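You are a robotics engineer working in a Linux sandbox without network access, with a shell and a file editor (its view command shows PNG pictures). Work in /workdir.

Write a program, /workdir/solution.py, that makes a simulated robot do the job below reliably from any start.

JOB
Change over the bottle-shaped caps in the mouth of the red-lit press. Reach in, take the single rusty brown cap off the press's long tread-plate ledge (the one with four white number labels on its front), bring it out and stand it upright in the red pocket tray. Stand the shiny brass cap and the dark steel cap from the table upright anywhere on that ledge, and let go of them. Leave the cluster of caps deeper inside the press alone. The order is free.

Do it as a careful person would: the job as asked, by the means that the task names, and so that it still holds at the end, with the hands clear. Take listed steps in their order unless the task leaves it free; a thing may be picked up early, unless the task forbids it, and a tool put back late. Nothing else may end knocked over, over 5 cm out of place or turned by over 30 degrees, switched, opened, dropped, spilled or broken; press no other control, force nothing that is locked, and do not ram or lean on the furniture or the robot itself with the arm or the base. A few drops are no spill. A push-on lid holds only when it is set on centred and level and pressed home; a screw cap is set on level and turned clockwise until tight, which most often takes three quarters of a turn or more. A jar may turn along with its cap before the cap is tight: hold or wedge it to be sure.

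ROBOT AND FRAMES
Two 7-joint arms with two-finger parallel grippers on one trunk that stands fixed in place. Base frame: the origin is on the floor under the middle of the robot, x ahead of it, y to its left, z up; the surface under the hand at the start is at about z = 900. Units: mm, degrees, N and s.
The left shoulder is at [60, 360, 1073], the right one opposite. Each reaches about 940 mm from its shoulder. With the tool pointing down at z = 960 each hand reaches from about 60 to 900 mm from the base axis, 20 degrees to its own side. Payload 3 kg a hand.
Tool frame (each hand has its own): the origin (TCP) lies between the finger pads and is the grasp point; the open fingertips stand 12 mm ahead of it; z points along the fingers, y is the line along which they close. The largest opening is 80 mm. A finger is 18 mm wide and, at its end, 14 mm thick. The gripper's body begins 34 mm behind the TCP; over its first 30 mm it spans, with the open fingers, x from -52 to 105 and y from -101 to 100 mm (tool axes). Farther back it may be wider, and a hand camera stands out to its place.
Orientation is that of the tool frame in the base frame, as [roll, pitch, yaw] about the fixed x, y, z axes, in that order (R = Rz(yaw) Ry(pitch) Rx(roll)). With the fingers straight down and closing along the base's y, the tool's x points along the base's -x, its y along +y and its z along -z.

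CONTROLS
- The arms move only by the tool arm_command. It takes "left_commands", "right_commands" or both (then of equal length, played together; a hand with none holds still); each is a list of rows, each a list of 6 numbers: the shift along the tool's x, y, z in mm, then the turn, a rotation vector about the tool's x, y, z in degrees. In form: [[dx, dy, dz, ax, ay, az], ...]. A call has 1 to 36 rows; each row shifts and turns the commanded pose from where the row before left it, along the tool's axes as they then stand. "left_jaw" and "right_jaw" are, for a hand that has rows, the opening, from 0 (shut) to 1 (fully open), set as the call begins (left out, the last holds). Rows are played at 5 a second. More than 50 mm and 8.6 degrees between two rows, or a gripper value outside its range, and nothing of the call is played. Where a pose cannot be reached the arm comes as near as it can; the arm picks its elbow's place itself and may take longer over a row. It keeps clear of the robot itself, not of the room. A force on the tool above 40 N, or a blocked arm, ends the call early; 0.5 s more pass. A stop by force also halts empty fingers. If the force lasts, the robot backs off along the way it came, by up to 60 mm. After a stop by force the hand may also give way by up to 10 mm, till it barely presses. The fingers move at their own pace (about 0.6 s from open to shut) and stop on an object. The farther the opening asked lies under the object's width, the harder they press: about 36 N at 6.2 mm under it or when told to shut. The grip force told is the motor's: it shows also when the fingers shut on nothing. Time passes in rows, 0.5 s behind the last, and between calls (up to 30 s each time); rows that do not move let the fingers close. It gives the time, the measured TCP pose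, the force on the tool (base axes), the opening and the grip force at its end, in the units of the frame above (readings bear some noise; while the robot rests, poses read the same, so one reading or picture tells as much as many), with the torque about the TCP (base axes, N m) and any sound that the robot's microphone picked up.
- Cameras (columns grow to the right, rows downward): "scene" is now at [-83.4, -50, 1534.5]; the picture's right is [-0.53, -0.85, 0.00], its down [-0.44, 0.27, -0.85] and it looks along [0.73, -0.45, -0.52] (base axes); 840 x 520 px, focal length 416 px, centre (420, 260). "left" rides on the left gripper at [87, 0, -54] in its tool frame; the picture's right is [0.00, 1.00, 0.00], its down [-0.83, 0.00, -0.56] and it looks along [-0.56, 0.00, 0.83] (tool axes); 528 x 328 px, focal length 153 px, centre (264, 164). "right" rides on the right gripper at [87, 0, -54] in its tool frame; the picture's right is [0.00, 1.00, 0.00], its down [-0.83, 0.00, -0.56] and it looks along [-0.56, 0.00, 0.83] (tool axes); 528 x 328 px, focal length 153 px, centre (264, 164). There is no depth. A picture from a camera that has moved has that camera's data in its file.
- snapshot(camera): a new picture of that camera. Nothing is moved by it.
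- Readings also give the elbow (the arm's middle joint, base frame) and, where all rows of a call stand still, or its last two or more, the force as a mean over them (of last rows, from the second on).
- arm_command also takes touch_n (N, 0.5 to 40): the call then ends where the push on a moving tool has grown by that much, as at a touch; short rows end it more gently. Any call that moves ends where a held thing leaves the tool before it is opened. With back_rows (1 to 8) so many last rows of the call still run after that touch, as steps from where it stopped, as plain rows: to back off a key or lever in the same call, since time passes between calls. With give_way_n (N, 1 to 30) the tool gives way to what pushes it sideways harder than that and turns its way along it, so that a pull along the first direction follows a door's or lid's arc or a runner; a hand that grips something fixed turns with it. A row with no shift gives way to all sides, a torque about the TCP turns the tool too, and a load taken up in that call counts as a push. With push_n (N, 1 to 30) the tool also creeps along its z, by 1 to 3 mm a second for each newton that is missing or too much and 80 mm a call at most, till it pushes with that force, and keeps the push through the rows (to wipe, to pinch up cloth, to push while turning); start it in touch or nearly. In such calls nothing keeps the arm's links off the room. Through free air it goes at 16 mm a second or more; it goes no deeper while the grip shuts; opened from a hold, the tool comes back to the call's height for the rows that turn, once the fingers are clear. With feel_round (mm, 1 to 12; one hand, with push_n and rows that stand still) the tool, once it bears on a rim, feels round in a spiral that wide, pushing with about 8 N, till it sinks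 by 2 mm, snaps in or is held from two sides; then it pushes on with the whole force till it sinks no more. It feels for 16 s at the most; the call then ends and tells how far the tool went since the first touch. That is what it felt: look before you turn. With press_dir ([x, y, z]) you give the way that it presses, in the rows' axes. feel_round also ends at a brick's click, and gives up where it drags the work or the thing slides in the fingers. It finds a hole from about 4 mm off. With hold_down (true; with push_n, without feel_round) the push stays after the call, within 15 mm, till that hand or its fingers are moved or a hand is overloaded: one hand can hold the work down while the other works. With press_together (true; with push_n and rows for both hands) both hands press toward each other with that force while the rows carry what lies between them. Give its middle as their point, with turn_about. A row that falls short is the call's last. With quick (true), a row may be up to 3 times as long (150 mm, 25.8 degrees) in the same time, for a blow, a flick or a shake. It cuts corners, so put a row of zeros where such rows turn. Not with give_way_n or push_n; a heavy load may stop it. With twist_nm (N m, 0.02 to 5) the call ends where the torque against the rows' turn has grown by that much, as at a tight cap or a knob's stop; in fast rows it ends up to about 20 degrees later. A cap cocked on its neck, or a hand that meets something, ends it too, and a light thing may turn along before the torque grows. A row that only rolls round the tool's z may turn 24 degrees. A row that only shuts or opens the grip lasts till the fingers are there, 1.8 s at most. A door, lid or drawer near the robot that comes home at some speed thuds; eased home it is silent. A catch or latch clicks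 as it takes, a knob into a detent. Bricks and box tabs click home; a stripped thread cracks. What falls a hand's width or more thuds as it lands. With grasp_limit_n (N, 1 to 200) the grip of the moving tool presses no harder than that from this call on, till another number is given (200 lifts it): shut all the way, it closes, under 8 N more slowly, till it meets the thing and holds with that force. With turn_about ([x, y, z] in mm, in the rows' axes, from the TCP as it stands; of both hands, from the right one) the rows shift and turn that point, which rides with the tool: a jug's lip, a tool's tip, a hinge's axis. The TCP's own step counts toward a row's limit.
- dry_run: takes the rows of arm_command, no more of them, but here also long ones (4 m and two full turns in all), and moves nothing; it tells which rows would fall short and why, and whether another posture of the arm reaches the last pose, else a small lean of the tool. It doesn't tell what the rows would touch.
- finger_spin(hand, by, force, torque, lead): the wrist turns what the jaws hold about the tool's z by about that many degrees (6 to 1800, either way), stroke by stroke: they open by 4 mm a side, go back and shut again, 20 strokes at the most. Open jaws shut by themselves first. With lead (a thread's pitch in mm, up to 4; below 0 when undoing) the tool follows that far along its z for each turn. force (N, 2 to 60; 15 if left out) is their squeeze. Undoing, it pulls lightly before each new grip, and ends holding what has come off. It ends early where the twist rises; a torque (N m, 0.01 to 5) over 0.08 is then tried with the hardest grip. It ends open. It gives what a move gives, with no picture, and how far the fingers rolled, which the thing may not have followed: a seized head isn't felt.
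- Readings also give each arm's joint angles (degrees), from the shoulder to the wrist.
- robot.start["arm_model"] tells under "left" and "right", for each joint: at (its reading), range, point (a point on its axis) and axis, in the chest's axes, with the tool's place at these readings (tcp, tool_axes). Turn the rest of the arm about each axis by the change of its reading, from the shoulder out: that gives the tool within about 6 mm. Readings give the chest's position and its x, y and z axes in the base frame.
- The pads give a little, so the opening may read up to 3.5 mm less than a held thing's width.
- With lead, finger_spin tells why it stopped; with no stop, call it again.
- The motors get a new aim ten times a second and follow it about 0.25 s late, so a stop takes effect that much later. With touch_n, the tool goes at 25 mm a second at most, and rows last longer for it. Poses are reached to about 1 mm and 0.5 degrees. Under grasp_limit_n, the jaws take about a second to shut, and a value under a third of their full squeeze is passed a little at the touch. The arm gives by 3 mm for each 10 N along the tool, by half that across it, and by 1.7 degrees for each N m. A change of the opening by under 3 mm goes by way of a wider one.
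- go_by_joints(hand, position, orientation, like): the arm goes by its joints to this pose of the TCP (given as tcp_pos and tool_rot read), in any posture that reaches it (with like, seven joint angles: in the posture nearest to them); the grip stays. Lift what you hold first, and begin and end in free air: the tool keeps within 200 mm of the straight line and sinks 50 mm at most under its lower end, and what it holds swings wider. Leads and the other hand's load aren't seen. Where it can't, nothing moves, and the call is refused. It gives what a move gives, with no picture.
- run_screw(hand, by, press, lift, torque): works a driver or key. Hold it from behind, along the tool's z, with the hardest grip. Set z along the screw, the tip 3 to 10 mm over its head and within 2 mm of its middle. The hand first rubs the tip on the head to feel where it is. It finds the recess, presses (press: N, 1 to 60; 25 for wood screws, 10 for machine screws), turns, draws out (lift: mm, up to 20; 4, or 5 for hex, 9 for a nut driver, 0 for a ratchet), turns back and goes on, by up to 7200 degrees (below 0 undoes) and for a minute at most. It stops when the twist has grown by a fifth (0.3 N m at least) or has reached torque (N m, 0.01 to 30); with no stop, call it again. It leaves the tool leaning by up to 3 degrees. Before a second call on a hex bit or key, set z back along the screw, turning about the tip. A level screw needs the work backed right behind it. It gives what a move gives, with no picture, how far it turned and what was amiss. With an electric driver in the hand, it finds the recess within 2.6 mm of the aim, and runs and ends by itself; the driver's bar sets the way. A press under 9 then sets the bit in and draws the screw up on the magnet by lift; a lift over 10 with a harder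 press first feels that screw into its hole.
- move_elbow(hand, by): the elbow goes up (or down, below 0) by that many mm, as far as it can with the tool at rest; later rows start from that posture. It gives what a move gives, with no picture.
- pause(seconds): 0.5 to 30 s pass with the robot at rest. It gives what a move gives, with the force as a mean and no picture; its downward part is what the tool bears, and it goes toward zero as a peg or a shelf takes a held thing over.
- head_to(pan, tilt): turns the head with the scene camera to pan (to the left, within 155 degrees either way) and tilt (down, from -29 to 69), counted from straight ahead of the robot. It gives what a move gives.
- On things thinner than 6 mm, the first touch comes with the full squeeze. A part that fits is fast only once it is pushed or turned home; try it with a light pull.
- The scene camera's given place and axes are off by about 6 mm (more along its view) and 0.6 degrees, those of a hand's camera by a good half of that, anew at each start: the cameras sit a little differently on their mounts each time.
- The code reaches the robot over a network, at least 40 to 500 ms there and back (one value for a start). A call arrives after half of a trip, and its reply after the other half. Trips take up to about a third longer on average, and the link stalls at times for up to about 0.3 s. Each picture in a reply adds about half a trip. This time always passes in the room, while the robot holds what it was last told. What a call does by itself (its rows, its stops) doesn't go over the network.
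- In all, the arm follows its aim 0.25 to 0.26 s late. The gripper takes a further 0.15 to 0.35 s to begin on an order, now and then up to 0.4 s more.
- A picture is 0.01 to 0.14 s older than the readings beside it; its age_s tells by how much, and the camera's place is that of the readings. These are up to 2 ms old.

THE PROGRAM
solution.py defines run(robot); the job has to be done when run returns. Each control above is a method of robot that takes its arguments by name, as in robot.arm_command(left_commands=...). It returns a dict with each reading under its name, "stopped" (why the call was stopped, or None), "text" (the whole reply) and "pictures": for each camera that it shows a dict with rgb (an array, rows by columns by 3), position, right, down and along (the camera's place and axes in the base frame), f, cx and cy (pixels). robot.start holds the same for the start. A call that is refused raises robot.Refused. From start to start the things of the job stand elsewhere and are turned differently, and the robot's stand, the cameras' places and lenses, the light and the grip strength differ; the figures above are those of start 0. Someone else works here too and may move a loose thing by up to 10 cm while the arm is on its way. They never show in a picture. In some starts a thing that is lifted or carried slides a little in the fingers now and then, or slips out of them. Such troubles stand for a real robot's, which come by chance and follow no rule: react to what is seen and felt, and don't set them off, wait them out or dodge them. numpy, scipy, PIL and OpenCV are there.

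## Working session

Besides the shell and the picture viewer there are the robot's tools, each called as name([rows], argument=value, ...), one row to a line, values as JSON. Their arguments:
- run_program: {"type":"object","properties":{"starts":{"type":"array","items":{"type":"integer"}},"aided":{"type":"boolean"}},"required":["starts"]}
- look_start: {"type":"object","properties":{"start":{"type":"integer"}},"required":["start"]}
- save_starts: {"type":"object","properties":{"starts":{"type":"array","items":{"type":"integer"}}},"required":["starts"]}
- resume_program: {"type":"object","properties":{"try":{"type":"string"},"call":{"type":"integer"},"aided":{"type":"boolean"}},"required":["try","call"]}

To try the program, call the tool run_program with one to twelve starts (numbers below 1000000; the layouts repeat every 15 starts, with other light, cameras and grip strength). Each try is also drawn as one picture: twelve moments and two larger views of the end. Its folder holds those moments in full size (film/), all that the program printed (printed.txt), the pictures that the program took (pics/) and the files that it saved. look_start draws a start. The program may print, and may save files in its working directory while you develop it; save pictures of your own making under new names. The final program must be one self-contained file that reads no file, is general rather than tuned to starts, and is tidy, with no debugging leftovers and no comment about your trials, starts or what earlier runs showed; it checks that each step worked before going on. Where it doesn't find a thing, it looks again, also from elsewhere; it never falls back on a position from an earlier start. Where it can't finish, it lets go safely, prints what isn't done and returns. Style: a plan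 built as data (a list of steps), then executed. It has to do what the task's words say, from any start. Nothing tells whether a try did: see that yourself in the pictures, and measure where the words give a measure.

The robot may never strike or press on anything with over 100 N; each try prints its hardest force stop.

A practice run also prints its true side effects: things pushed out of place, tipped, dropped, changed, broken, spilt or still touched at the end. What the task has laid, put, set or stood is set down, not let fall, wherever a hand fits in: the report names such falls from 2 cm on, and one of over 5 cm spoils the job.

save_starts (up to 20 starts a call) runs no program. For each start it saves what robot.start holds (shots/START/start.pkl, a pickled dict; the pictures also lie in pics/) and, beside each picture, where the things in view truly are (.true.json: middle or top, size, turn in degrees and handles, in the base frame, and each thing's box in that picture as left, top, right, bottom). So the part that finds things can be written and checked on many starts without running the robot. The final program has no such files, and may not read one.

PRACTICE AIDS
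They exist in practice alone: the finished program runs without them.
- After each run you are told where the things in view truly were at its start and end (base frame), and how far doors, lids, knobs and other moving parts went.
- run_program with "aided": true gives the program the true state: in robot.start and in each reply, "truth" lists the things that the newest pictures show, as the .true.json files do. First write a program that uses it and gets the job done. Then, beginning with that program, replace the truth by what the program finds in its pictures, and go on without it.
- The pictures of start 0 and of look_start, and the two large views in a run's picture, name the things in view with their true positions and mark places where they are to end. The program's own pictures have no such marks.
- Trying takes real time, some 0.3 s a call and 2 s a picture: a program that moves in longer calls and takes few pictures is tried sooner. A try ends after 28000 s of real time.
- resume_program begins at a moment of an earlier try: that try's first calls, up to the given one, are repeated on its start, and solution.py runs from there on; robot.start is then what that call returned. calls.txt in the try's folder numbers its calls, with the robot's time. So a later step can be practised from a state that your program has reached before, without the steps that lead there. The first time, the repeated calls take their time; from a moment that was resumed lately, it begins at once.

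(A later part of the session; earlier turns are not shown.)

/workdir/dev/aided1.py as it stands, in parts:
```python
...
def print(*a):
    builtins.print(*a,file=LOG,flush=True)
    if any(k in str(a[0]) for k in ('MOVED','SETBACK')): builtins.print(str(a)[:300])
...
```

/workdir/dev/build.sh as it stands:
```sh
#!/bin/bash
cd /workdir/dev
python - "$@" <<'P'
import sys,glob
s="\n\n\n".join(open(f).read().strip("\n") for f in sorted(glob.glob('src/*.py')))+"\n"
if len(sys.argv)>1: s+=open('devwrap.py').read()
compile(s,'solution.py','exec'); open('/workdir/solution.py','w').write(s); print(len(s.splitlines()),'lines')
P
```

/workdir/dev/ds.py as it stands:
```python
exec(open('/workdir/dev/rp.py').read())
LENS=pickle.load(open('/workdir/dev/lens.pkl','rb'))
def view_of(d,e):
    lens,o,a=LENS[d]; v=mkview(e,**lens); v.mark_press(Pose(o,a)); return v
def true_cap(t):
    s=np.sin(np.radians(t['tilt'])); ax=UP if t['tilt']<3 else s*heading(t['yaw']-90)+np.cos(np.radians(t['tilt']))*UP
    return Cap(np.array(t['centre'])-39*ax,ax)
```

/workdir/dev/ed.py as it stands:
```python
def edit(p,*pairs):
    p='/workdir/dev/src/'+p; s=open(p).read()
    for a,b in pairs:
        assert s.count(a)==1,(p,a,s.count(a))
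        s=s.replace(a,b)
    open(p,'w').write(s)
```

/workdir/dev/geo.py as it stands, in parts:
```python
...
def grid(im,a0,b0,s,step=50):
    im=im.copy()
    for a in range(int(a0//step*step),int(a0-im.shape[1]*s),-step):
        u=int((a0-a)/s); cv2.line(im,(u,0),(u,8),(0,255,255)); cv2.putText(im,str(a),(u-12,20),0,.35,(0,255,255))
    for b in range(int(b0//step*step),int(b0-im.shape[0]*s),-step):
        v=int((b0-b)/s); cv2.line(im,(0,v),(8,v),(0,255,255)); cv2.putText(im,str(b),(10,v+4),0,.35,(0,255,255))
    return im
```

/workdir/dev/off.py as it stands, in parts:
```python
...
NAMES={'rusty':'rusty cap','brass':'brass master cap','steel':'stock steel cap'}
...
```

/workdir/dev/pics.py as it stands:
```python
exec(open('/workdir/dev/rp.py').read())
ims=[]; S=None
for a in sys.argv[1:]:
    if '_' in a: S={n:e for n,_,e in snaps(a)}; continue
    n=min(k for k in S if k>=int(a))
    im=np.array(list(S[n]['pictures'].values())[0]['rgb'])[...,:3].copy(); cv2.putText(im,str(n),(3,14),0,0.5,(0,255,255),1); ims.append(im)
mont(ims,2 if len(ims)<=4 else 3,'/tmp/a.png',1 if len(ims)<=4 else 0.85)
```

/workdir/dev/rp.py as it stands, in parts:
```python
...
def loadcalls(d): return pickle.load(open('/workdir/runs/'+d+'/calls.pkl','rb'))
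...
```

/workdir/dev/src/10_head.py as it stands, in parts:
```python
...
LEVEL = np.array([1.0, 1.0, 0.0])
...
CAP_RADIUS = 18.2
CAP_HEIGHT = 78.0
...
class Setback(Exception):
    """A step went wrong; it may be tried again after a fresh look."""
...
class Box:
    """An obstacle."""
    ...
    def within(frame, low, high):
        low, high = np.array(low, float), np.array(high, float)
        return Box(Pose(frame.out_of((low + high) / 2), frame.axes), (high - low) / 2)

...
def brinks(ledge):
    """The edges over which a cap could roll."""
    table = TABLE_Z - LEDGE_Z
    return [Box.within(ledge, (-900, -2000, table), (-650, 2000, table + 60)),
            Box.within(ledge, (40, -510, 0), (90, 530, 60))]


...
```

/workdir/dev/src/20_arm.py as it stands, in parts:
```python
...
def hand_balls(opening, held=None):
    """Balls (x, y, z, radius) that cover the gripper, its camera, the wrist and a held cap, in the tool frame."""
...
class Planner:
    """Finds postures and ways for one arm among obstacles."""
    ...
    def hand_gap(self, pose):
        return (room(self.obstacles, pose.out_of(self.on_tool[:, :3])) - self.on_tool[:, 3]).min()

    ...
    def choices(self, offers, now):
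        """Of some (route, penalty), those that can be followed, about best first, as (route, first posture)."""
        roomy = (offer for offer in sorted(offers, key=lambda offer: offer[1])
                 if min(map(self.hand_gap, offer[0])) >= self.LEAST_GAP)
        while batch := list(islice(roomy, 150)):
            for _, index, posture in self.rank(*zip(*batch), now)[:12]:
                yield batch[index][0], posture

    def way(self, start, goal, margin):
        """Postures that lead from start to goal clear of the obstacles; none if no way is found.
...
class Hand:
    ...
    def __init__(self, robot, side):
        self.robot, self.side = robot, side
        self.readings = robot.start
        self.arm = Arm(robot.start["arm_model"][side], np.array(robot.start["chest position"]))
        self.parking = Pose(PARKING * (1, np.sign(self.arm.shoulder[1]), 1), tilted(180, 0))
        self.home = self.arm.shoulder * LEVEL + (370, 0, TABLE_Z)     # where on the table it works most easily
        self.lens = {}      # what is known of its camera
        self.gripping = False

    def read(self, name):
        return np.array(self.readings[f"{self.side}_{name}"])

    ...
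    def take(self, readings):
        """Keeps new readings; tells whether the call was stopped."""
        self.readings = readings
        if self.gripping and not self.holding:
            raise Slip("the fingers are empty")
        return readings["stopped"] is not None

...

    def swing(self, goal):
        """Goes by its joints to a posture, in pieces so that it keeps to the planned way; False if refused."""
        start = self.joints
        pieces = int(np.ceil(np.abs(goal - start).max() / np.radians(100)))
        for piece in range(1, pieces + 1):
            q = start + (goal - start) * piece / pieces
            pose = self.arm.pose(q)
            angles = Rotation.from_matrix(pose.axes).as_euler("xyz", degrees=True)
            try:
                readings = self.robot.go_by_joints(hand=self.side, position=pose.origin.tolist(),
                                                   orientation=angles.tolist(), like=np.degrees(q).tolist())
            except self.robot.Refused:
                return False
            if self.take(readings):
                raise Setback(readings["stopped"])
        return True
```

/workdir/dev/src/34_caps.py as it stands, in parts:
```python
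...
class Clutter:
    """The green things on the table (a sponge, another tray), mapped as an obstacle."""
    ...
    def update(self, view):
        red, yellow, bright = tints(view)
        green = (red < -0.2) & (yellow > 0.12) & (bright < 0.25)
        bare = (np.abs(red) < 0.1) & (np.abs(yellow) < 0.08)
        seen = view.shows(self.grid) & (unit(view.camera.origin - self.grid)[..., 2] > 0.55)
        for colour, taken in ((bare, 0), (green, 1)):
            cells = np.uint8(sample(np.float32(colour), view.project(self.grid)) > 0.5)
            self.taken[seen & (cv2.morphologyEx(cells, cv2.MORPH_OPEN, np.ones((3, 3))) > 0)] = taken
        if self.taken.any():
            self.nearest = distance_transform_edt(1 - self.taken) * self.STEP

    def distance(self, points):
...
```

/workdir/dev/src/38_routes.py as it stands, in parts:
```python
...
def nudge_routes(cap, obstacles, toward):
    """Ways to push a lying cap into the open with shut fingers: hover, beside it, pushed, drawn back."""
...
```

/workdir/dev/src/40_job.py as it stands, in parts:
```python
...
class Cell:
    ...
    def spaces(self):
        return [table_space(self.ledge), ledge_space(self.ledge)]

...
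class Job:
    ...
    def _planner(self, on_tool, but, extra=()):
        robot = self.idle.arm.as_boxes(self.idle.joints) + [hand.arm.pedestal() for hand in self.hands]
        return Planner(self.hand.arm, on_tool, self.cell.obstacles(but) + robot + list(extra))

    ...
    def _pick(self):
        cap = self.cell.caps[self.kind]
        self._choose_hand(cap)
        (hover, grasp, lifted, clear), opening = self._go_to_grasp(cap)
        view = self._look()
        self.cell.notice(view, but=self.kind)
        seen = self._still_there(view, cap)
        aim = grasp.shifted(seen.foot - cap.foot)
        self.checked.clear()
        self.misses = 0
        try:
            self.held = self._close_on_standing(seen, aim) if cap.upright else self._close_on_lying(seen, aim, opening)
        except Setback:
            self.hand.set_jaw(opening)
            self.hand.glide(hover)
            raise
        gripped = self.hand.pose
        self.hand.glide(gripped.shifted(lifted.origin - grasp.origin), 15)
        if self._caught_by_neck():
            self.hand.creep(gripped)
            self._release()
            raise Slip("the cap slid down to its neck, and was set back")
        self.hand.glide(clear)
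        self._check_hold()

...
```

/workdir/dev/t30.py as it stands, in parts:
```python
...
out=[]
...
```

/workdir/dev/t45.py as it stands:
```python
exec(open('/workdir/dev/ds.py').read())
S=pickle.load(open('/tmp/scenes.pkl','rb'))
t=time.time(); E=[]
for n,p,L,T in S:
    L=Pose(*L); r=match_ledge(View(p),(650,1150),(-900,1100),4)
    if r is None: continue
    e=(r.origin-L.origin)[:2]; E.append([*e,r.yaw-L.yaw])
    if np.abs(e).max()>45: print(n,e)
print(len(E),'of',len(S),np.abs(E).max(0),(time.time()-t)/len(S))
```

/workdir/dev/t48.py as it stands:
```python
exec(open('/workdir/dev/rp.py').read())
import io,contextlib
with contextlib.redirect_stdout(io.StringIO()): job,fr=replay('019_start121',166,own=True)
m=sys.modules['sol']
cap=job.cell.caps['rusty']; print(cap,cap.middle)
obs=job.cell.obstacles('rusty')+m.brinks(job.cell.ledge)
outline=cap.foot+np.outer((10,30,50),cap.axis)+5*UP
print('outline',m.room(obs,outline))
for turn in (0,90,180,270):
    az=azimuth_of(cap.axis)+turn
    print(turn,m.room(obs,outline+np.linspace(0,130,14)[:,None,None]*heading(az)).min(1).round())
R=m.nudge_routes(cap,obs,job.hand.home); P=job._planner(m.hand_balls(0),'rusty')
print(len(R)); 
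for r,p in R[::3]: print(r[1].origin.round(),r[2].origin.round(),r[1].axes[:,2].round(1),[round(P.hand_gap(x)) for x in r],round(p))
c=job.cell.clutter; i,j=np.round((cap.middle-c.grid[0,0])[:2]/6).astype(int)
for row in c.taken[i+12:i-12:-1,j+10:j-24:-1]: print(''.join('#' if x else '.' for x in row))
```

```bash
cd /workdir/dev; python pics.py 019_start141 34 37 41 20; cat /tmp/o45; cat drops.py | head -30
```

```text
exec(open('/workdir/dev/rp.py').read())
def axes_of(t):
    if t['tilt']<3: return UP
    s=np.sin(np.radians(t['tilt'])); return s*heading(t['yaw']+90)+np.cos(np.radians(t['tilt']))*UP
for d in sys.argv[1:]:
    start,calls=loadcalls(d); T={}; print(d); cur=None; ld=trueledge(start['truth']); last=start; lost=None
    for n,(name,kw,o,st) in enumerate(calls,1):
        if o=='refused': continue
        if 'right_tcp_pos' in o: last=o
        for t in o.get('truth',[]):
            if t['name'] in NAMES.values() and not (t['centre'][0]>1000 and t['centre'][2]<1100):
                T[t['name']]=t
                if lost==t['name']: print('       landed at ledge+',(t['centre']-ld.origin).round()[:2],'z',t['centre'][2],'tilt',t['tilt'],'yaw',t['yaw']); lost=None
                if cur and cur[2]==t['name']:
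                    s=cur[0]; tool=Pose(np.array(last[s+'_tcp_pos']),Rotation.from_euler('xyz',last[s+'_tool_rot'],degrees=True).as_matrix())
                    m=tool.into(t['centre'])
                    if np.linalg.norm(m-cur[3])>3.5: print(f'[slid@{n}',(m-cur[3]).round(),'tilt',t['tilt'],end='] '); cur[3]=m
        for s in('left','right'):
            if kw.get(s+'_jaw')==0.0 and not cur:
                tool=Pose(np.array(o[s+'_tcp_pos']),Rotation.from_euler('xyz',o[s+'_tool_rot'],degrees=True).as_matrix())
                t=min(T.values(),key=lambda t:np.linalg.norm(tool.origin-t['centre']))
                cur=[s,o['clock'],t['name'],tool.into(t['centre'])]
                print(' ',n,t['name'][:5],'tilt',t['tilt'],'mid',cur[3].round(),'tooltilt',round(np.degrees(np.arccos(-tool.axes[2,2]))),'w',o[s+'_grip_width'],end=' -> ')
        if cur and cur[0]+'_grip_width' in o:
            if o[cur[0]+'_grip_width']<8: print('LOST %.1fs'%(o['clock']-cur[1]),name[:3],'at ledge+',(o[cur[0]+'_tcp_pos']-ld.origin).round()); lost=cur[2]; cur=None
            elif kw.get(cur[0]+'_jaw')==1.0: print('released %.0fs'%(o['clock']-cur[1]),'z',round(o[cur[0]+'_tcp_pos'][2])); cur=None
```

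View /tmp/a.png

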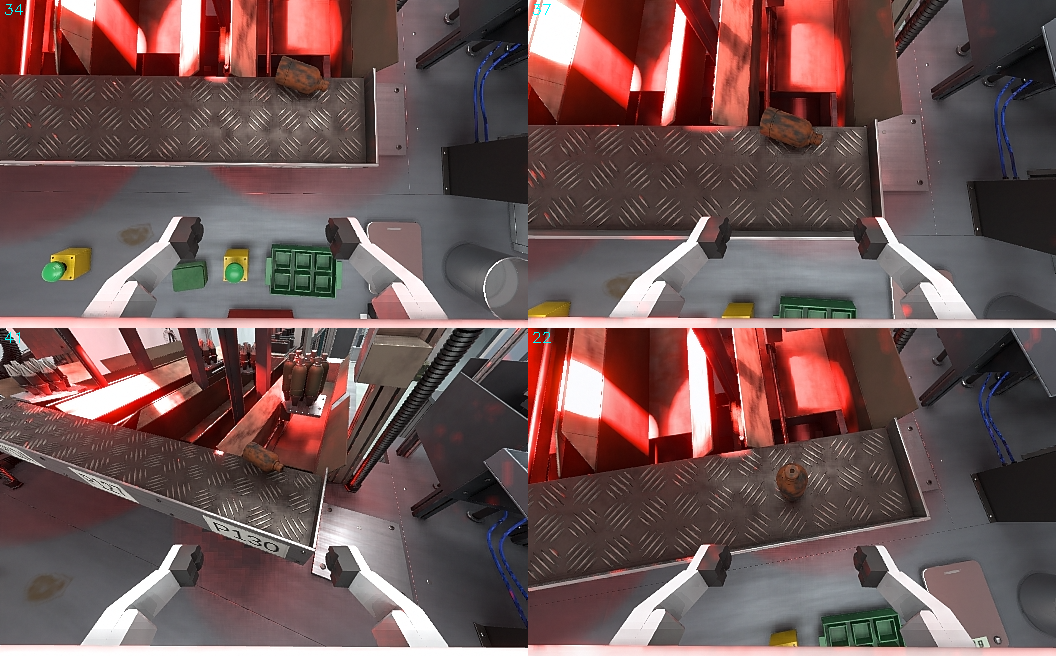

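```bash
cd /workdir/dev; cat /tmp/o45; cat > t49.py <<'E'
exec(open('/workdir/dev/rp.py').read())
for d in sorted(os.listdir('/workdir/runs')):
    if d<'008' or d[:3] in ('015','016','017','018') or not os.path.exists(f'/workdir/runs/{d}/calls.pkl'): continue
    start,calls=loadcalls(d)
    if 'truth' not in start: continue
    pos={}; gripped=set(); out=[]
    for n,(name,kw,o,st) in enumerate([('s',{},start,[])]+calls):
        if o=='refused': continue
        for s in('left','right'):
            if kw.get(s+'_jaw')==0.0 and pos:
                k=min((k for k in pos if 'cap' in k),key=lambda k:np.linalg.norm(pos[k]-o[s+'_tcp_pos'])); gripped.add(k)
        for t in o.get('truth',[]):
            k=t['name']
            if k=='pocket tray': k+=' red' if t['centre'][0]<440 and t['yaw']!=-93 else ' green'
            if k not in list(NAMES.values())+['pocket tray red','scouring sponge'] or t['centre'][0]>1000 and t['centre'][2]<1100: continue
            c=np.array(t['centre'])
            if k in pos and k not in gripped and np.linalg.norm(c-pos[k])>15: out.append((n,k,(c-pos[k]).round().tolist(),st[1:4]))
            pos[k]=c
    if out: print(d,out[:3])
E
python t49.py | cut -c1-220
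```

```text
009_start9 [(14, 'pocket tray red', [-54.0, 22.0, 0.0], ['<genexpr>', '_go', '_look_from'])]
011_start101 [(13, 'pocket tray red', [42.0, 52.0, 0.0], ['<genexpr>', '_go', '_look_from'])]
011_start105 [(14, 'pocket tray red', [-58.0, -11.0, 0.0], ['<genexpr>', '_go', '_look_from']), (15, 'pocket tray red', [-36.0, -8.0, 0.0], ['_look', '_look_from', 'calibrate_camera'])]
013_start115 [(12, 'pocket tray red', [51.0, 68.0, 0.0], ['<genexpr>', '_go', '_look_from'])]
013_start116 [(261, 'scouring sponge', [-16.0, -2.0, 1.0], ['<genexpr>', '_go', '_hover'])]
013_start118 [(12, 'pocket tray red', [17.0, -70.0, 0.0], ['<genexpr>', '_go', '_look_from'])]
013_start14 [(15, 'pocket tray red', [-49.0, 8.0, 0.0], ['<genexpr>', '_go', '_look_from']), (16, 'pocket tray red', [-46.0, 7.0, 0.0], ['_look', '_look_from', 'calibrate_camera'])]
014_start122 [(132, 'scouring sponge', [5.0, 15.0, 0.0], ['set_jaw', 'grip', '_close_on_lying'])]
014_start131 [(12, 'pocket tray red', [29.0, -53.0, 0.0], ['<genexpr>', '_go', '_look_from']), (13, 'pocket tray red', [15.0, -28.0, 0.0], ['_look', '_look_from', 'calibrate_camera'])]
```

```bash
cd /workdir/dev; cat > /tmp/e.py <<'E'
exec(open('/workdir/dev/ed.py').read())
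edit('34_caps.py',
('''            self.taken[seen & (cv2.morphologyEx(cells, cv2.MORPH_OPEN, np.ones((3, 3))) > 0)] = taken
        if self.taken.any():
            self.nearest = distance_transform_edt(1 - self.taken) * self.STEP
''','''            self._mark(seen & (cv2.morphologyEx(cells, cv2.MORPH_OPEN, np.ones((3, 3))) > 0), taken)

    def make_way(self, cap):
        """The map errs on the large side; where a cap lies, there is room for the shut fingers."""
        spine = cap.foot + np.outer(np.linspace(-10, CAP_HEIGHT + 10, 12), cap.axis)
        self._mark(np.linalg.norm((self.grid[:, :, None] - spine) * LEVEL, axis=-1).min(-1) < CAP_RADIUS + 9, 0)

    def _mark(self, cells, taken):
        self.taken[cells] = taken
        if self.taken.any():
            self.nearest = distance_transform_edt(1 - self.taken) * self.STEP
'''))
edit('20_arm.py',
('''        self.gripping = False

    def read(''','''        self.gripping = False
        self.bumps = []     # obstacles that mark where it has met something unforeseen

    def read('''),
('''    def swing(self, goal):
        """Goes by its joints to a posture, in pieces so that it keeps to the planned way; False if refused."""
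        start = self.joints
        pieces = int(np.ceil(np.abs(goal - start).max() / np.radians(100)))
        for piece in range(1, pieces + 1):
            q = start + (goal - start) * piece / pieces
            pose = self.arm.pose(q)
            angles = Rotation.from_matrix(pose.axes).as_euler("xyz", degrees=True)
            try:
                readings = self.robot.go_by_joints(hand=self.side, position=pose.origin.tolist(),
                                                   orientation=angles.tolist(), like=np.degrees(q).tolist())
            except self.robot.Refused:
                return False
            if self.take(readings):
                raise Setback(readings["stopped"])
        return True
''','''    def _go_by_joints(self, q):
        pose = self.arm.pose(q)
        angles = Rotation.from_matrix(pose.axes).as_euler("xyz", degrees=True)
        return self.take(self.robot.go_by_joints(hand=self.side, position=pose.origin.tolist(),
                                                 orientation=angles.tolist(), like=np.degrees(q).tolist()))

    def swing(self, goal):
        """Goes by its joints to a posture, in pieces so that it keeps to the planned way; False if refused.

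        If it bumps into something, it marks the place and goes back the way it came.
        """
        start = self.joints
        postures = np.linspace(start, goal, 1 + int(np.ceil(np.abs(goal - start).max() / np.radians(100))))
        try:
            for before, q in zip(postures, postures[1:]):
                if self._go_by_joints(q):
                    why = self.readings["stopped"]
                    self.bumps.append(Box.within(self.pose, (-40, -60, -200), (60, 60, 0)))
                    self._go_by_joints(before)
                    raise Setback(why)
        except self.robot.Refused:
            return False
        return True
'''))
edit('40_job.py',
("return Planner(self.hand.arm, on_tool, self.cell.obstacles(but) + robot + list(extra))","return Planner(self.hand.arm, on_tool, self.cell.obstacles(but) + robot + self.hand.bumps + list(extra))"),
("""        cap = self.cell.caps[self.kind]
        obstacles = self.cell.obstacles(self.kind) + brinks""","""        cap = self.cell.caps[self.kind]
        self.cell.clutter.make_way(cap)
        obstacles = self.cell.obstacles(self.kind) + brinks"""))
E
python /tmp/e.py; cat >> t48.py <<'E'
print('after')
C=Clutter(job.cell.tray.origin); C.grid=c.grid; C.taken=c.taken.copy(); C.make_way(cap); job.cell.clutter=C
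obs=job.cell.obstacles('rusty')+m.brinks(job.cell.ledge)
R=m.nudge_routes(cap,obs,job.hand.home); P=job._planner(m.hand_balls(0),'rusty')
for r,q in islice(P.choices(R,job.hand.joints),4): print(r[1].origin.round(),r[2].origin.round(),r[1].axes[:,2].round(1),[round(P.hand_gap(x)) for x in r])
E
python t48.py | sed -n '/after/,$p'; cat /tmp/o45; ps aux | grep t45 | head -2
```

```text
after
[525. -77. 920.] [ 432. -111.  920.] [ 0.2 -0.5 -0.8] [58, 6, 6, 45]
[525. -77. 920.] [ 432. -111.  920.] [ 0.2 -0.5 -0.8] [58, 6, 6, 45]
[525. -77. 920.] [ 432. -111.  920.] [ 0.2 -0.5 -0.8] [58, 6, 6, 45]
[525. -77. 920.] [ 432. -111.  920.] [ 0.2 -0.5 -0.8] [58, 6, 6, 45]
agent     4990  0.0  0.0   4320  2668 ?        S    17:27   0:00 grep t45
```

```bash
cd /workdir/dev; cat >> t48.py <<'E'
trav=job._planner(m.hand_balls(80),None,job.cell.spaces())
for name,cl in (('old',c),('new',C)):
    job.cell.clutter=cl
    obs=job.cell.obstacles('rusty')+m.brinks(job.cell.ledge)
    R=m.nudge_routes(cap,obs,job.hand.home); P=job._planner(m.hand_balls(0),'rusty')
    ch=list(islice(P.choices(R,job.hand.joints),24)); print(name,len(ch),[len(trav.way(job.hand.joints,q,15)) for r,q in ch[:6]])
E
python t48.py | sed -n '/^old/,$p'
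```

```text
old 0 []
new 12 [1, 1, 1, 1, 1, 1]
```

```bash
cd /workdir/dev; ./build.sh dev; for i in $(seq 55); do pgrep -f t45.py >/dev/null || break; sleep 10; done; cat /tmp/o45
```

```text
1781 lines
110 of 175 [35. 30.  3.] 3.2824386610303606
```

run_program(starts=[101,105,118,131,141,121,150,151,152,153,154,156], aided=true)

```text
start 101: the program ran to its end; ended at 195 s after 107 calls; force stops 0; side effects: none; picture: runs/020_start101/film.png
truly, at the start (base frame, mm): rusty cap middle [912.0, -269.0, 1205.0], turned 46.0 degrees; pocket tray middle [282.0, -280.0, 915.0], turned -90.0 degrees; brass master cap middle [278.0, -72.0, 939.0], turned -82.0 degrees; tread plate ledge top [905.0, 50.0, 1166.0], turned -90.0 degrees; stock steel cap middle [302.0, 102.0, 939.0], turned 37.0 degrees
truly, at the end (base frame, mm): rusty cap middle [312.0, -342.0, 945.0], turned -119.0 degrees; pocket tray middle [282.0, -280.0, 915.0], turned -90.0 degrees; brass master cap middle [886.0, -198.0, 1205.0], turned 58.0 degrees; tread plate ledge top [905.0, 50.0, 1166.0], turned -90.0 degrees; stock steel cap middle [886.0, -349.0, 1205.0], turned -94.0 degrees; right start button middle [535.0, -205.0, 962.0], slid to -0.0 (shut 0.0, open 4.0); pocket tray middle [480.0, -410.0, 915.0], turned -93.0 degrees; gauge plunger middle [295.0, -690.0, 1152.0], slid to -0.0 (shut 0.0, open 32.0); scouring sponge middle [462.0, -60.0, 916.0]
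truly, parts that move: gauge plunger slides from 0 (shut) to 32 (open) mm: -0 at the start, -0 to -0 on the way, -0 at the end; right start button slides from 0 (shut) to 4 (open) mm: -0 at the start, -0 to -0 on the way, -0 at the end; right pin carriage slides from 0 (shut) to 485 (open) mm: 215 at the start, 215 to 215 on the way, 215 at the end; parts scale tare button slides from 0 (shut) to 2 (open) mm: -0 at the start, -0 to -0 on the way, -0 at the end; left start button slides from 0 (shut) to 4 (open) mm: -0 at the start, -0 to -0 on the way, -0 at the end
All three caps stand in their places.
cpu 22 clock 194.4

start 105: the program ran to its end; ended at 197 s after 106 calls; force stops 0; side effects: none; picture: runs/020_start105/film.png
truly, at the start (base frame, mm): rusty cap middle [953.0, -471.0, 1205.0], turned -89.0 degrees; pocket tray middle [415.0, -480.0, 915.0], turned -90.0 degrees; brass master cap middle [376.0, -324.0, 939.0], turned 42.0 degrees; tread plate ledge top [905.0, -150.0, 1166.0], turned -90.0 degrees; stock steel cap middle [418.0, -185.0, 939.0], turned 136.0 degrees
truly, at the end (base frame, mm): rusty cap middle [449.0, -543.0, 945.0], turned 76.0 degrees; pocket tray middle [415.0, -480.0, 915.0], turned -90.0 degrees; brass master cap middle [884.0, -499.0, 1205.0], turned 143.0 degrees; tread plate ledge top [905.0, -150.0, 1166.0], turned -90.0 degrees; stock steel cap middle [882.0, -347.0, 1205.0], turned -65.0 degrees; right start button middle [535.0, -405.0, 962.0], slid to -0.0 (shut 0.0, open 4.0); scouring sponge middle [595.0, -260.0, 916.0]; pocket tray middle [613.0, -610.0, 915.0], turned -93.0 degrees
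truly, parts that move: right start button slides from 0 (shut) to 4 (open) mm: -0 at the start, -0 to -0 on the way, -0 at the end; gauge plunger slides from 0 (shut) to 32 (open) mm: -0 at the start, -0 to -0 on the way, -0 at the end; parts scale tare button slides from 0 (shut) to 2 (open) mm: -0 at the start, -0 to -0 on the way, -0 at the end; right pin carriage slides from 0 (shut) to 485 (open) mm: 215 at the start, 215 to 215 on the way, 215 at the end; right press ram slides from 0 (shut) to 92 (open) mm: 0.1 at the start, 0.1 to 0.1 on the way, 0.1 at the end; inner right press ram slides from 0 (shut) to 92 (open) mm: 0.1 at the start, 0.1 to 0.1 on the way, 0.1 at the end; left start button slides from 0 (shut) to 4 (open) mm: -0 at the start, -0 to -0 on the way, -0 at the end
All three caps stand in their places.
cpu 24 clock 196.6

start 118: the program ran to its end; ended at 208 s after 105 calls; force stops 0; side effects: none; picture: runs/020_start118/film.png
truly, at the start (base frame, mm): rusty cap middle [867.0, -273.0, 1205.0], turned -105.0 degrees; pocket tray middle [325.0, -280.0, 915.0], turned -90.0 degrees; brass master cap middle [289.0, -107.0, 939.0], turned 159.0 degrees; tread plate ledge top [905.0, 50.0, 1166.0], turned -90.0 degrees; stock steel cap middle [335.0, 203.0, 939.0], turned -154.0 degrees; right start button middle [535.0, -205.0, 962.0], slid to -0.0 (shut 0.0, open 4.0)
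truly, at the end (base frame, mm): rusty cap middle [355.0, -343.0, 945.0], turned 104.0 degrees; pocket tray middle [325.0, -280.0, 915.0], turned -90.0 degrees; brass master cap middle [883.0, -201.0, 1205.0], turned -81.0 degrees; tread plate ledge top [905.0, 50.0, 1166.0], turned -90.0 degrees; stock steel cap middle [883.0, -351.0, 1205.0], turned 76.0 degrees; right start button middle [535.0, -205.0, 962.0], slid to -0.0 (shut 0.0, open 4.0); pocket tray middle [523.0, -410.0, 915.0], turned -93.0 degrees; gauge plunger middle [295.0, -690.0, 1152.0], slid to -0.0 (shut 0.0, open 32.0); scouring sponge middle [505.0, -60.0, 916.0]
truly, parts that move: right start button slides from 0 (shut) to 4 (open) mm: -0 at the start, -0 to -0 on the way, -0 at the end; gauge plunger slides from 0 (shut) to 32 (open) mm: -0 at the start, -0 to -0 on the way, -0 at the end; parts scale tare button slides from 0 (shut) to 2 (open) mm: -0 at the start, -0 to -0 on the way, -0 at the end; right pin carriage slides from 0 (shut) to 485 (open) mm: 215 at the start, 215 to 215 on the way, 215 at the end; left start button slides from 0 (shut) to 4 (open) mm: -0 at the start, -0 to -0 on the way, -0 at the end; right press ram slides from 0 (shut) to 92 (open) mm: 0.1 at the start, 0.1 to 0.1 on the way, 0.1 at the end
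All three caps stand in their places.
cpu 22 clock 208.3

start 131: the program ran to its end; ended at 2196 s after 1153 calls; force stops 0; side effects: cap stock tipped; cap master was dropped, not set down; brass master cap was let fall 7 cm into its place; picture: runs/020_start131/film.png
truly, at the start (base frame, mm): rusty cap middle [912.0, -269.0, 1205.0], turned 47.0 degrees; pocket tray middle [282.0, -280.0, 915.0], turned -90.0 degrees; brass master cap middle [278.0, -72.0, 939.0], turned -82.0 degrees; tread plate ledge top [905.0, 50.0, 1166.0], turned -90.0 degrees; stock steel cap middle [302.0, 102.0, 939.0], turned 37.0 degrees
truly, at the end (base frame, mm): rusty cap middle [315.0, -345.0, 945.0], turned -107.0 degrees; pocket tray middle [282.0, -280.0, 915.0], turned -90.0 degrees; brass master cap middle [881.0, -348.0, 1205.0], turned 18.0 degrees; tread plate ledge top [905.0, 50.0, 1166.0], turned -90.0 degrees; stock steel cap middle [987.0, -568.0, 934.0], turned 155.0 degrees; right start button middle [535.0, -205.0, 962.0], slid to -0.0 (shut 0.0, open 4.0); pocket tray middle [480.0, -410.0, 915.0], turned -93.0 degrees; gauge plunger middle [295.0, -690.0, 1152.0], slid to -0.0 (shut 0.0, open 32.0); scouring sponge middle [462.0, -60.0, 916.0]
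truly, parts that move: gauge plunger slides from 0 (shut) to 32 (open) mm: -0 at the start, -0 to -0 on the way, -0 at the end; right start button slides from 0 (shut) to 4 (open) mm: -0 at the start, -0 to -0 on the way, -0 at the end; right pin carriage slides from 0 (shut) to 485 (open) mm: 215 at the start, 215 to 215 on the way, 215 at the end; parts scale tare button slides from 0 (shut) to 2 (open) mm: -0 at the start, -0 to -0 on the way, -0 at the end; left start button slides from 0 (shut) to 4 (open) mm: -0 at the start, -0 to -0 on the way, -0 at the end; left pin carriage slides from 0 (shut) to 485 (open) mm: 0 at the start, 0 to 0 on the way, 0 at the end
stand the steel cap on the ledge: the fingers are empty
stand the steel cap on the ledge: the fingers are empty
stand the steel cap on the ledge: the fingers are empty
stand the steel cap on the ledge: the fingers are empty
stand the steel cap on the ledge: it is nowhere to be seen
stand the steel cap on the ledge: it is nowhere to be seen
stand the steel cap on the ledge: it is nowhere to be seen
stand the steel cap on the ledge: it is nowhere to be seen
stand the steel cap on the ledge: it is nowhere to be seen
stand the brass cap on the ledge: the fingers are empty
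stand the brass cap on the ledge: the fingers are empty
stand the brass cap on the ledge: the fingers are empty
stand the brass cap on the ledge: the fingers are empty
stand the brass cap on the ledge: the fingers are empty
stand the brass cap on the ledge: the fingers did not close on the cap's body
stand the brass cap on the ledge: the fingers are empty
stand the brass cap on the ledge: the fingers are empty
stand the brass cap on the ledge: the fingers are empty
check the steel cap: it is nowhere to be seen
check the steel cap: it is nowhere to be seen
check the steel cap: it is nowhere to be seen
check the steel cap: it is nowhere to be seen
check the steel cap: it is nowhere to be seen
check the steel cap: it is nowhere to be seen
check the steel cap: it is nowhere to be seen
check the steel cap: it is nowhere to be seen
check the steel cap: it is nowhere to be seen
Not done: the steel cap is not known to stand on the ledge
cpu 147 clock 2196.1

start 141: the program ran to its end; ended at 2004 s after 1040 calls; force stops 0; side effects: cap master tipped; cap master on the floor; picture: runs/020_start141/film.png
truly, at the start (base frame, mm): rusty cap middle [905.0, 313.0, 1205.0], turned -112.0 degrees; pocket tray middle [316.0, 320.0, 915.0], turned -90.0 degrees; brass master cap middle [298.0, 488.0, 939.0], turned 33.0 degrees; tread plate ledge top [905.0, 650.0, 1166.0], turned -90.0 degrees; stock steel cap middle [339.0, 584.0, 939.0], turned -177.0 degrees; breaker box door middle [587.0, -722.0, 1102.0], turned to 0.0 degrees (shut 0.0, open 115.0); wash pan middle [515.0, -350.0, 948.0], turned -90.0 degrees; right start button middle [535.0, 395.0, 962.0], slid to -0.0 (shut 0.0, open 4.0); scouring sponge middle [496.0, 540.0, 916.0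]
truly, at the end (base frame, mm): rusty cap middle [348.0, 257.0, 945.0], turned -89.0 degrees; pocket tray middle [316.0, 320.0, 915.0], turned -90.0 degrees; brass master cap middle [-221.0, 1273.0, 18.0], turned -149.0 degrees; tread plate ledge top [905.0, 650.0, 1166.0], turned -90.0 degrees; stock steel cap middle [885.0, 351.0, 1205.0], turned -138.0 degrees; right start button middle [535.0, 395.0, 962.0], slid to -0.0 (shut 0.0, open 4.0); scouring sponge middle [496.0, 540.0, 916.0]; pocket tray middle [514.0, 190.0, 915.0], turned -93.0 degrees
truly, parts that move: breaker box door turns from 0 (shut) to 115 (open) degrees: 0 at the start, 0 to 0 on the way, 0 at the end; right start button slides from 0 (shut) to 4 (open) mm: -0 at the start, -0 to -0 on the way, -0 at the end; gauge plunger slides from 0 (shut) to 32 (open) mm: -0 at the start, -0 to -0 on the way, -0 at the end; parts scale tare button slides from 0 (shut) to 2 (open) mm: -0 at the start, -0 to -0 on the way, -0 at the end; right pin carriage slides from 0 (shut) to 485 (open) mm: 215 at the start, 215 to 215 on the way, 215 at the end; right press ram slides from 0 (shut) to 92 (open) mm: 0.1 at the start, 0.1 to 0.1 on the way, 0.1 at the end; left start button slides from 0 (shut) to 4 (open) mm: -0 at the start, -0 to -0 on the way, -0 at the end; left pin carriage slides from 0 (shut) to 485 (open) mm: 0 at the start, 0 to 0 on the way, 0 at the end
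stand the rusty cap in the tray: the cap slid down to its neck, and was set back
stand the rusty cap in the tray: the fingers are empty
stand the steel cap on the ledge: the fingers are empty
stand the brass cap on the ledge: the cap slid down to its neck, and was set back
stand the brass cap on the ledge: the fingers are empty
stand the brass cap on the ledge: it is nowhere to be seen
stand the brass cap on the ledge: it is nowhere to be seen
stand the brass cap on the ledge: it is nowhere to be seen
stand the brass cap on the ledge: it is nowhere to be seen
stand the brass cap on the ledge: it is nowhere to be seen
check the brass cap: it is nowhere to be seen
check the brass cap: it is nowhere to be seen
check the brass cap: it is nowhere to be seen
check the brass cap: it is nowhere to be seen
check the brass cap: it is nowhere to be seen
check the brass cap: it is nowhere to be seen
check the brass cap: it is nowhere to be seen
check the brass cap: it is nowhere to be seen
check the brass cap: it is nowhere to be seen
Not done: the brass cap is not known to stand on the ledge
cpu 108 clock 2004.2

start 121: the program ran to its end; ended at 304 s after 179 calls; force stops 0; side effects: none; picture: runs/020_start121/film.png
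truly, at the start (base frame, mm): rusty cap middle [892.0, -364.0, 1205.0], turned -46.0 degrees; pocket tray middle [317.0, -380.0, 915.0], turned -90.0 degrees; brass master cap middle [322.0, -202.0, 939.0], turned 148.0 degrees; tread plate ledge top [905.0, -50.0, 1166.0], turned -90.0 degrees; stock steel cap middle [347.0, 22.0, 939.0], turned 49.0 degrees; right start button middle [535.0, -305.0, 962.0], slid to -0.0 (shut 0.0, open 4.0)
truly, at the end (base frame, mm): rusty cap middle [346.0, -443.0, 945.0], turned -139.0 degrees; pocket tray middle [317.0, -380.0, 915.0], turned -90.0 degrees; brass master cap middle [881.0, -202.0, 1205.0], turned -92.0 degrees; tread plate ledge top [905.0, -50.0, 1166.0], turned -90.0 degrees; stock steel cap middle [883.0, -354.0, 1205.0], turned -144.0 degrees; right start button middle [535.0, -305.0, 962.0], slid to -0.0 (shut 0.0, open 4.0); pocket tray middle [515.0, -510.0, 915.0], turned -93.0 degrees; scouring sponge middle [497.0, -160.0, 916.0]
truly, parts that move: right start button slides from 0 (shut) to 4 (open) mm: -0 at the start, -0 to -0 on the way, -0 at the end; gauge plunger slides from 0 (shut) to 32 (open) mm: -0 at the start, -0 to -0 on the way, -0 at the end; parts scale tare button slides from 0 (shut) to 2 (open) mm: -0 at the start, -0 to -0 on the way, -0 at the end; right pin carriage slides from 0 (shut) to 485 (open) mm: 215 at the start, 215 to 215 on the way, 215 at the end; left start button slides from 0 (shut) to 4 (open) mm: -0 at the start, -0 to -0 on the way, -0 at the end
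stand the rusty cap in the tray: the cap slid down to its neck, and was set back
stand the steel cap on the ledge: the fingers are empty
All three caps stand in their places.
cpu 39 clock 303.5

start 150: the program ran to its end; ended at 196 s after 105 calls; force stops 0; side effects: none; picture: runs/020_start150/film.png
truly, at the start (base frame, mm): rusty cap middle [953.0, -471.0, 1205.0], turned -89.0 degrees; pocket tray middle [415.0, -480.0, 915.0], turned -90.0 degrees; brass master cap middle [376.0, -324.0, 939.0], turned 42.0 degrees; tread plate ledge top [905.0, -150.0, 1166.0], turned -90.0 degrees; stock steel cap middle [418.0, -185.0, 939.0], turned 136.0 degrees
truly, at the end (base frame, mm): rusty cap middle [447.0, -543.0, 945.0], turned 76.0 degrees; pocket tray middle [415.0, -480.0, 915.0], turned -90.0 degrees; brass master cap middle [882.0, -501.0, 1205.0], turned 143.0 degrees; tread plate ledge top [905.0, -150.0, 1166.0], turned -90.0 degrees; stock steel cap middle [882.0, -351.0, 1205.0], turned -64.0 degrees; right start button middle [535.0, -405.0, 962.0], slid to -0.0 (shut 0.0, open 4.0); scouring sponge middle [595.0, -260.0, 916.0]; pocket tray middle [613.0, -610.0, 915.0], turned -93.0 degrees
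truly, parts that move: right start button slides from 0 (shut) to 4 (open) mm: -0 at the start, -0 to -0 on the way, -0 at the end; gauge plunger slides from 0 (shut) to 32 (open) mm: -0 at the start, -0 to -0 on the way, -0 at the end; parts scale tare button slides from 0 (shut) to 2 (open) mm: -0 at the start, -0 to -0 on the way, -0 at the end; right pin carriage slides from 0 (shut) to 485 (open) mm: 215 at the start, 215 to 215 on the way, 215 at the end; right press ram slides from 0 (shut) to 92 (open) mm: 0.1 at the start, 0.1 to 0.1 on the way, 0.1 at the end; left start button slides from 0 (shut) to 4 (open) mm: -0 at the start, -0 to -0 on the way, -0 at the end
All three caps stand in their places.
cpu 24 clock 196.4

start 151: the program ran to its end; ended at 200 s after 108 calls; force stops 0; side effects: none; picture: runs/020_start151/film.png
truly, at the start (base frame, mm): rusty cap middle [892.0, -364.0, 1205.0], turned -46.0 degrees; pocket tray middle [317.0, -380.0, 915.0], turned -90.0 degrees; brass master cap middle [322.0, -202.0, 939.0], turned 148.0 degrees; tread plate ledge top [905.0, -50.0, 1166.0], turned -90.0 degrees; stock steel cap middle [347.0, 22.0, 939.0], turned 49.0 degrees; left start button middle [535.0, 205.0, 962.0], slid to -0.0 (shut 0.0, open 4.0); right start button middle [535.0, -305.0, 962.0], slid to -0.0 (shut 0.0, open 4.0)
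truly, at the end (base frame, mm): rusty cap middle [348.0, -443.0, 945.0], turned 144.0 degrees; pocket tray middle [317.0, -380.0, 915.0], turned -90.0 degrees; brass master cap middle [885.0, -200.0, 1205.0], turned -81.0 degrees; tread plate ledge top [905.0, -50.0, 1166.0], turned -90.0 degrees; stock steel cap middle [884.0, -349.0, 1205.0], turned -104.0 degrees; right start button middle [535.0, -305.0, 962.0], slid to -0.0 (shut 0.0, open 4.0); pocket tray middle [515.0, -510.0, 915.0], turned -93.0 degrees; scouring sponge middle [497.0, -160.0, 916.0]
truly, parts that move: left start button slides from 0 (shut) to 4 (open) mm: -0 at the start, -0 to -0 on the way, -0 at the end; right start button slides from 0 (shut) to 4 (open) mm: -0 at the start, -0 to -0 on the way, -0 at the end; gauge plunger slides from 0 (shut) to 32 (open) mm: -0 at the start, -0 to -0 on the way, -0 at the end; parts scale tare button slides from 0 (shut) to 2 (open) mm: -0 at the start, -0 to -0 on the way, -0 at the end; right pin carriage slides from 0 (shut) to 485 (open) mm: 215 at the start, 215 to 215 on the way, 215 at the end; right press ram slides from 0 (shut) to 92 (open) mm: 0.1 at the start, 0.1 to 0.1 on the way, 0.1 at the end; inner right press ram slides from 0 (shut) to 92 (open) mm: 0.1 at the start, 0.1 to 0.1 on the way, 0.1 at the end
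All three caps stand in their places.
cpu 26 clock 200.3

start 152: the program ran to its end; ended at 974 s after 446 calls; force stops 0; side effects: cap stock tipped; picture: runs/020_start152/film.png
truly, at the start (base frame, mm): rusty cap middle [817.0, -343.0, 1205.0], turned -140.0 degrees; pocket tray middle [252.0, -330.0, 915.0], turned -90.0 degrees; brass master cap middle [268.0, -116.0, 939.0], turned 3.0 degrees; tread plate ledge top [855.0, 0.0, 1166.0], turned -90.0 degrees; stock steel cap middle [288.0, 16.0, 939.0], turned 164.0 degrees
truly, at the end (base frame, mm): rusty cap middle [285.0, -393.0, 945.0], turned 39.0 degrees; pocket tray middle [252.0, -330.0, 915.0], turned -90.0 degrees; brass master cap middle [836.0, -349.0, 1205.0], turned -129.0 degrees; tread plate ledge top [855.0, 0.0, 1166.0], turned -90.0 degrees; stock steel cap middle [234.0, -628.0, 918.0], turned 83.0 degrees; right start button middle [485.0, -255.0, 962.0], slid to -0.0 (shut 0.0, open 4.0); pocket tray middle [449.0, -460.0, 915.0], turned -93.0 degrees; scouring sponge middle [432.0, -110.0, 916.0]
truly, parts that move: right start button slides from 0 (shut) to 4 (open) mm: -0 at the start, -0 to -0 on the way, -0 at the end; parts scale tare button slides from 0 (shut) to 2 (open) mm: -0 at the start, -0 to -0 on the way, -0 at the end; right press ram slides from 0 (shut) to 92 (open) mm: 0.1 at the start, 0.1 to 0.1 on the way, 0.1 at the end; right pin carriage slides from 0 (shut) to 485 (open) mm: 215 at the start, 215 to 215 on the way, 215 at the end; left start button slides from 0 (shut) to 4 (open) mm: -0 at the start, -0 to -0 on the way, -0 at the end; gauge plunger slides from 0 (shut) to 32 (open) mm: -0 at the start, -0 to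 -0 on the way, -0 at the end
stand the rusty cap in the tray: the arm finds no way there
stand the steel cap on the ledge: the cap slid down to its neck, and was set back
stand the steel cap on the ledge: the fingers are empty
stand the steel cap on the ledge: the arm finds no way there
stand the steel cap on the ledge: the arm finds no way there
stand the steel cap on the ledge: the arm finds no way there
stand the steel cap on the ledge: the arm finds no way there
stand the steel cap on the ledge: the arm finds no way there
stand the brass cap on the ledge: the fingers are empty
stand the brass cap on the ledge: the fingers are empty
stand the brass cap on the ledge: the fingers are empty
stand the brass cap on the ledge: the fingers are empty
stand the brass cap on the ledge: the fingers are empty
stand the brass cap on the ledge: the fingers are empty
check the steel cap: the arm finds no way there
check the steel cap: the arm finds no way there
check the steel cap: the arm finds no way there
check the steel cap: the arm finds no way there
check the steel cap: the arm finds no way there
check the steel cap: the arm finds no way there
check the steel cap: the arm finds no way there
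check the steel cap: the arm finds no way there
check the steel cap: the arm finds no way there
Not done: the steel cap is not known to stand on the ledge
cpu 170 clock 973.8

start 153: the program ran to its end; ended at 186 s after 108 calls; force stops 0; side effects: none; picture: runs/020_start153/film.png
truly, at the start (base frame, mm): rusty cap middle [880.0, -410.0, 1205.0], turned -14.0 degrees; pocket tray middle [346.0, -430.0, 915.0], turned -90.0 degrees; brass master cap middle [311.0, -165.0, 939.0], turned -63.0 degrees; tread plate ledge top [855.0, -100.0, 1166.0], turned -90.0 degrees; stock steel cap middle [354.0, -22.0, 939.0], turned -49.0 degrees; left start button middle [485.0, 155.0, 962.0], slid to -0.0 (shut 0.0, open 4.0)
truly, at the end (base frame, mm): rusty cap middle [377.0, -492.0, 945.0], turned 162.0 degrees; pocket tray middle [346.0, -430.0, 915.0], turned -90.0 degrees; brass master cap middle [831.0, -202.0, 1205.0], turned 87.0 degrees; tread plate ledge top [855.0, -100.0, 1166.0], turned -90.0 degrees; stock steel cap middle [833.0, -352.0, 1205.0], turned 149.0 degrees; right start button middle [485.0, -355.0, 962.0], slid to -0.0 (shut 0.0, open 4.0); scouring sponge middle [526.0, -210.0, 916.0]; pocket tray middle [544.0, -560.0, 915.0], turned -93.0 degrees
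truly, parts that move: left start button slides from 0 (shut) to 4 (open) mm: -0 at the start, -0 to -0 on the way, -0 at the end; right start button slides from 0 (shut) to 4 (open) mm: -0 at the start, -0 to -0 on the way, -0 at the end; gauge plunger slides from 0 (shut) to 32 (open) mm: -0 at the start, -0 to -0 on the way, -0 at the end; parts scale tare button slides from 0 (shut) to 2 (open) mm: -0 at the start, -0 to -0 on the way, -0 at the end; right pin carriage slides from 0 (shut) to 485 (open) mm: 215 at the start, 215 to 215 on the way, 215 at the end; right press ram slides from 0 (shut) to 92 (open) mm: 0.1 at the start, 0.1 to 0.1 on the way, 0.1 at the end; inner right press ram slides from 0 (shut) to 92 (open) mm: 0.1 at the start, 0.1 to 0.1 on the way, 0.1 at the end
All three caps stand in their places.
cpu 28 clock 185.5

start 154: the program ran to its end; ended at 458 s after 270 calls; force stops 0; side effects: none; picture: runs/020_start154/film.png
truly, at the start (base frame, mm): rusty cap middle [895.0, -418.0, 1205.0], turned -116.0 degrees; pocket tray middle [287.0, -430.0, 915.0], turned -90.0 degrees; brass master cap middle [283.0, -273.0, 939.0], turned -45.0 degrees; tread plate ledge top [855.0, -100.0, 1166.0], turned -90.0 degrees; stock steel cap middle [320.0, -11.0, 939.0], turned -152.0 degrees; right start button middle [485.0, -355.0, 962.0], slid to -0.0 (shut 0.0, open 4.0)
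truly, at the end (base frame, mm): rusty cap middle [319.0, -493.0, 945.0], turned 57.0 degrees; pocket tray middle [287.0, -430.0, 915.0], turned -90.0 degrees; brass master cap middle [834.0, -473.0, 1205.0], turned 59.0 degrees; tread plate ledge top [855.0, -100.0, 1166.0], turned -90.0 degrees; stock steel cap middle [833.0, -325.0, 1205.0], turned 20.0 degrees; right start button middle [485.0, -355.0, 962.0], slid to -0.0 (shut 0.0, open 4.0); scouring sponge middle [467.0, -210.0, 916.0]; pocket tray middle [485.0, -560.0, 915.0], turned -93.0 degrees
truly, parts that move: right start button slides from 0 (shut) to 4 (open) mm: -0 at the start, -0 to -0 on the way, -0 at the end; gauge plunger slides from 0 (shut) to 32 (open) mm: -0 at the start, -0 to -0 on the way, -0 at the end; parts scale tare button slides from 0 (shut) to 2 (open) mm: -0 at the start, -0 to -0 on the way, -0 at the end; right pin carriage slides from 0 (shut) to 485 (open) mm: 215 at the start, 215 to 215 on the way, 215 at the end; right press ram slides from 0 (shut) to 92 (open) mm: 0.1 at the start, 0.1 to 0.1 on the way, 0.1 at the end; inner right press ram slides from 0 (shut) to 92 (open) mm: 0.1 at the start, 0.1 to 0.1 on the way, 0.1 at the end; left start button slides from 0 (shut) to 4 (open) mm: -0 at the start, -0 to -0 on the way, -0 at the end
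stand the rusty cap in the tray: the cap slid down to its neck, and was set back
stand the rusty cap in the tray: the cap slid down to its neck, and was set back
stand the steel cap on the ledge: the fingers are empty
stand the steel cap on the ledge: the fingers are empty
stand the steel cap on the ledge: the fingers are empty
stand the steel cap on the ledge: the fingers are empty
stand the steel cap on the ledge: the fingers are empty
All three caps stand in their places.
cpu 61 clock 458.2

start 156: the program ran to its end; ended at 194 s after 107 calls; force stops 0; side effects: none; picture: runs/020_start156/film.png
truly, at the start (base frame, mm): rusty cap middle [905.0, 313.0, 1205.0], turned -112.0 degrees; pocket tray middle [316.0, 320.0, 915.0], turned -90.0 degrees; brass master cap middle [298.0, 488.0, 939.0], turned 33.0 degrees; tread plate ledge top [905.0, 650.0, 1166.0], turned -90.0 degrees; stock steel cap middle [339.0, 584.0, 939.0], turned -177.0 degrees; gauge plunger middle [295.0, -90.0, 1152.0], slid to -0.0 (shut 0.0, open 32.0)
truly, at the end (base frame, mm): rusty cap middle [347.0, 256.0, 945.0], turned 54.0 degrees; pocket tray middle [316.0, 320.0, 915.0], turned -90.0 degrees; brass master cap middle [883.0, 526.0, 1205.0], turned 163.0 degrees; tread plate ledge top [905.0, 650.0, 1166.0], turned -90.0 degrees; stock steel cap middle [883.0, 375.0, 1205.0], turned 43.0 degrees; right start button middle [535.0, 395.0, 962.0], slid to -0.0 (shut 0.0, open 4.0); scouring sponge middle [496.0, 540.0, 916.0]; pocket tray middle [514.0, 190.0, 915.0], turned -93.0 degrees
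truly, parts that move: gauge plunger slides from 0 (shut) to 32 (open) mm: -0 at the start, -0 to -0 on the way, -0 at the end; right start button slides from 0 (shut) to 4 (open) mm: -0 at the start, -0 to -0 on the way, -0 at the end; parts scale tare button slides from 0 (shut) to 2 (open) mm: -0 at the start, -0 to -0 on the way, -0 at the end; right pin carriage slides from 0 (shut) to 485 (open) mm: 215 at the start, 215 to 215 on the way, 215 at the end; right press ram slides from 0 (shut) to 92 (open) mm: 0.1 at the start, 0.1 to 0.1 on the way, 0.1 at the end; left start button slides from 0 (shut) to 4 (open) mm: -0 at the start, -0 to -0 on the way, -0 at the end; inner right press ram slides from 0 (shut) to 92 (open) mm: 0.1 at the start, 0.1 to 0.1 on the way, 0.1 at the end
All three caps stand in their places.
cpu 27 clock 193.8
```

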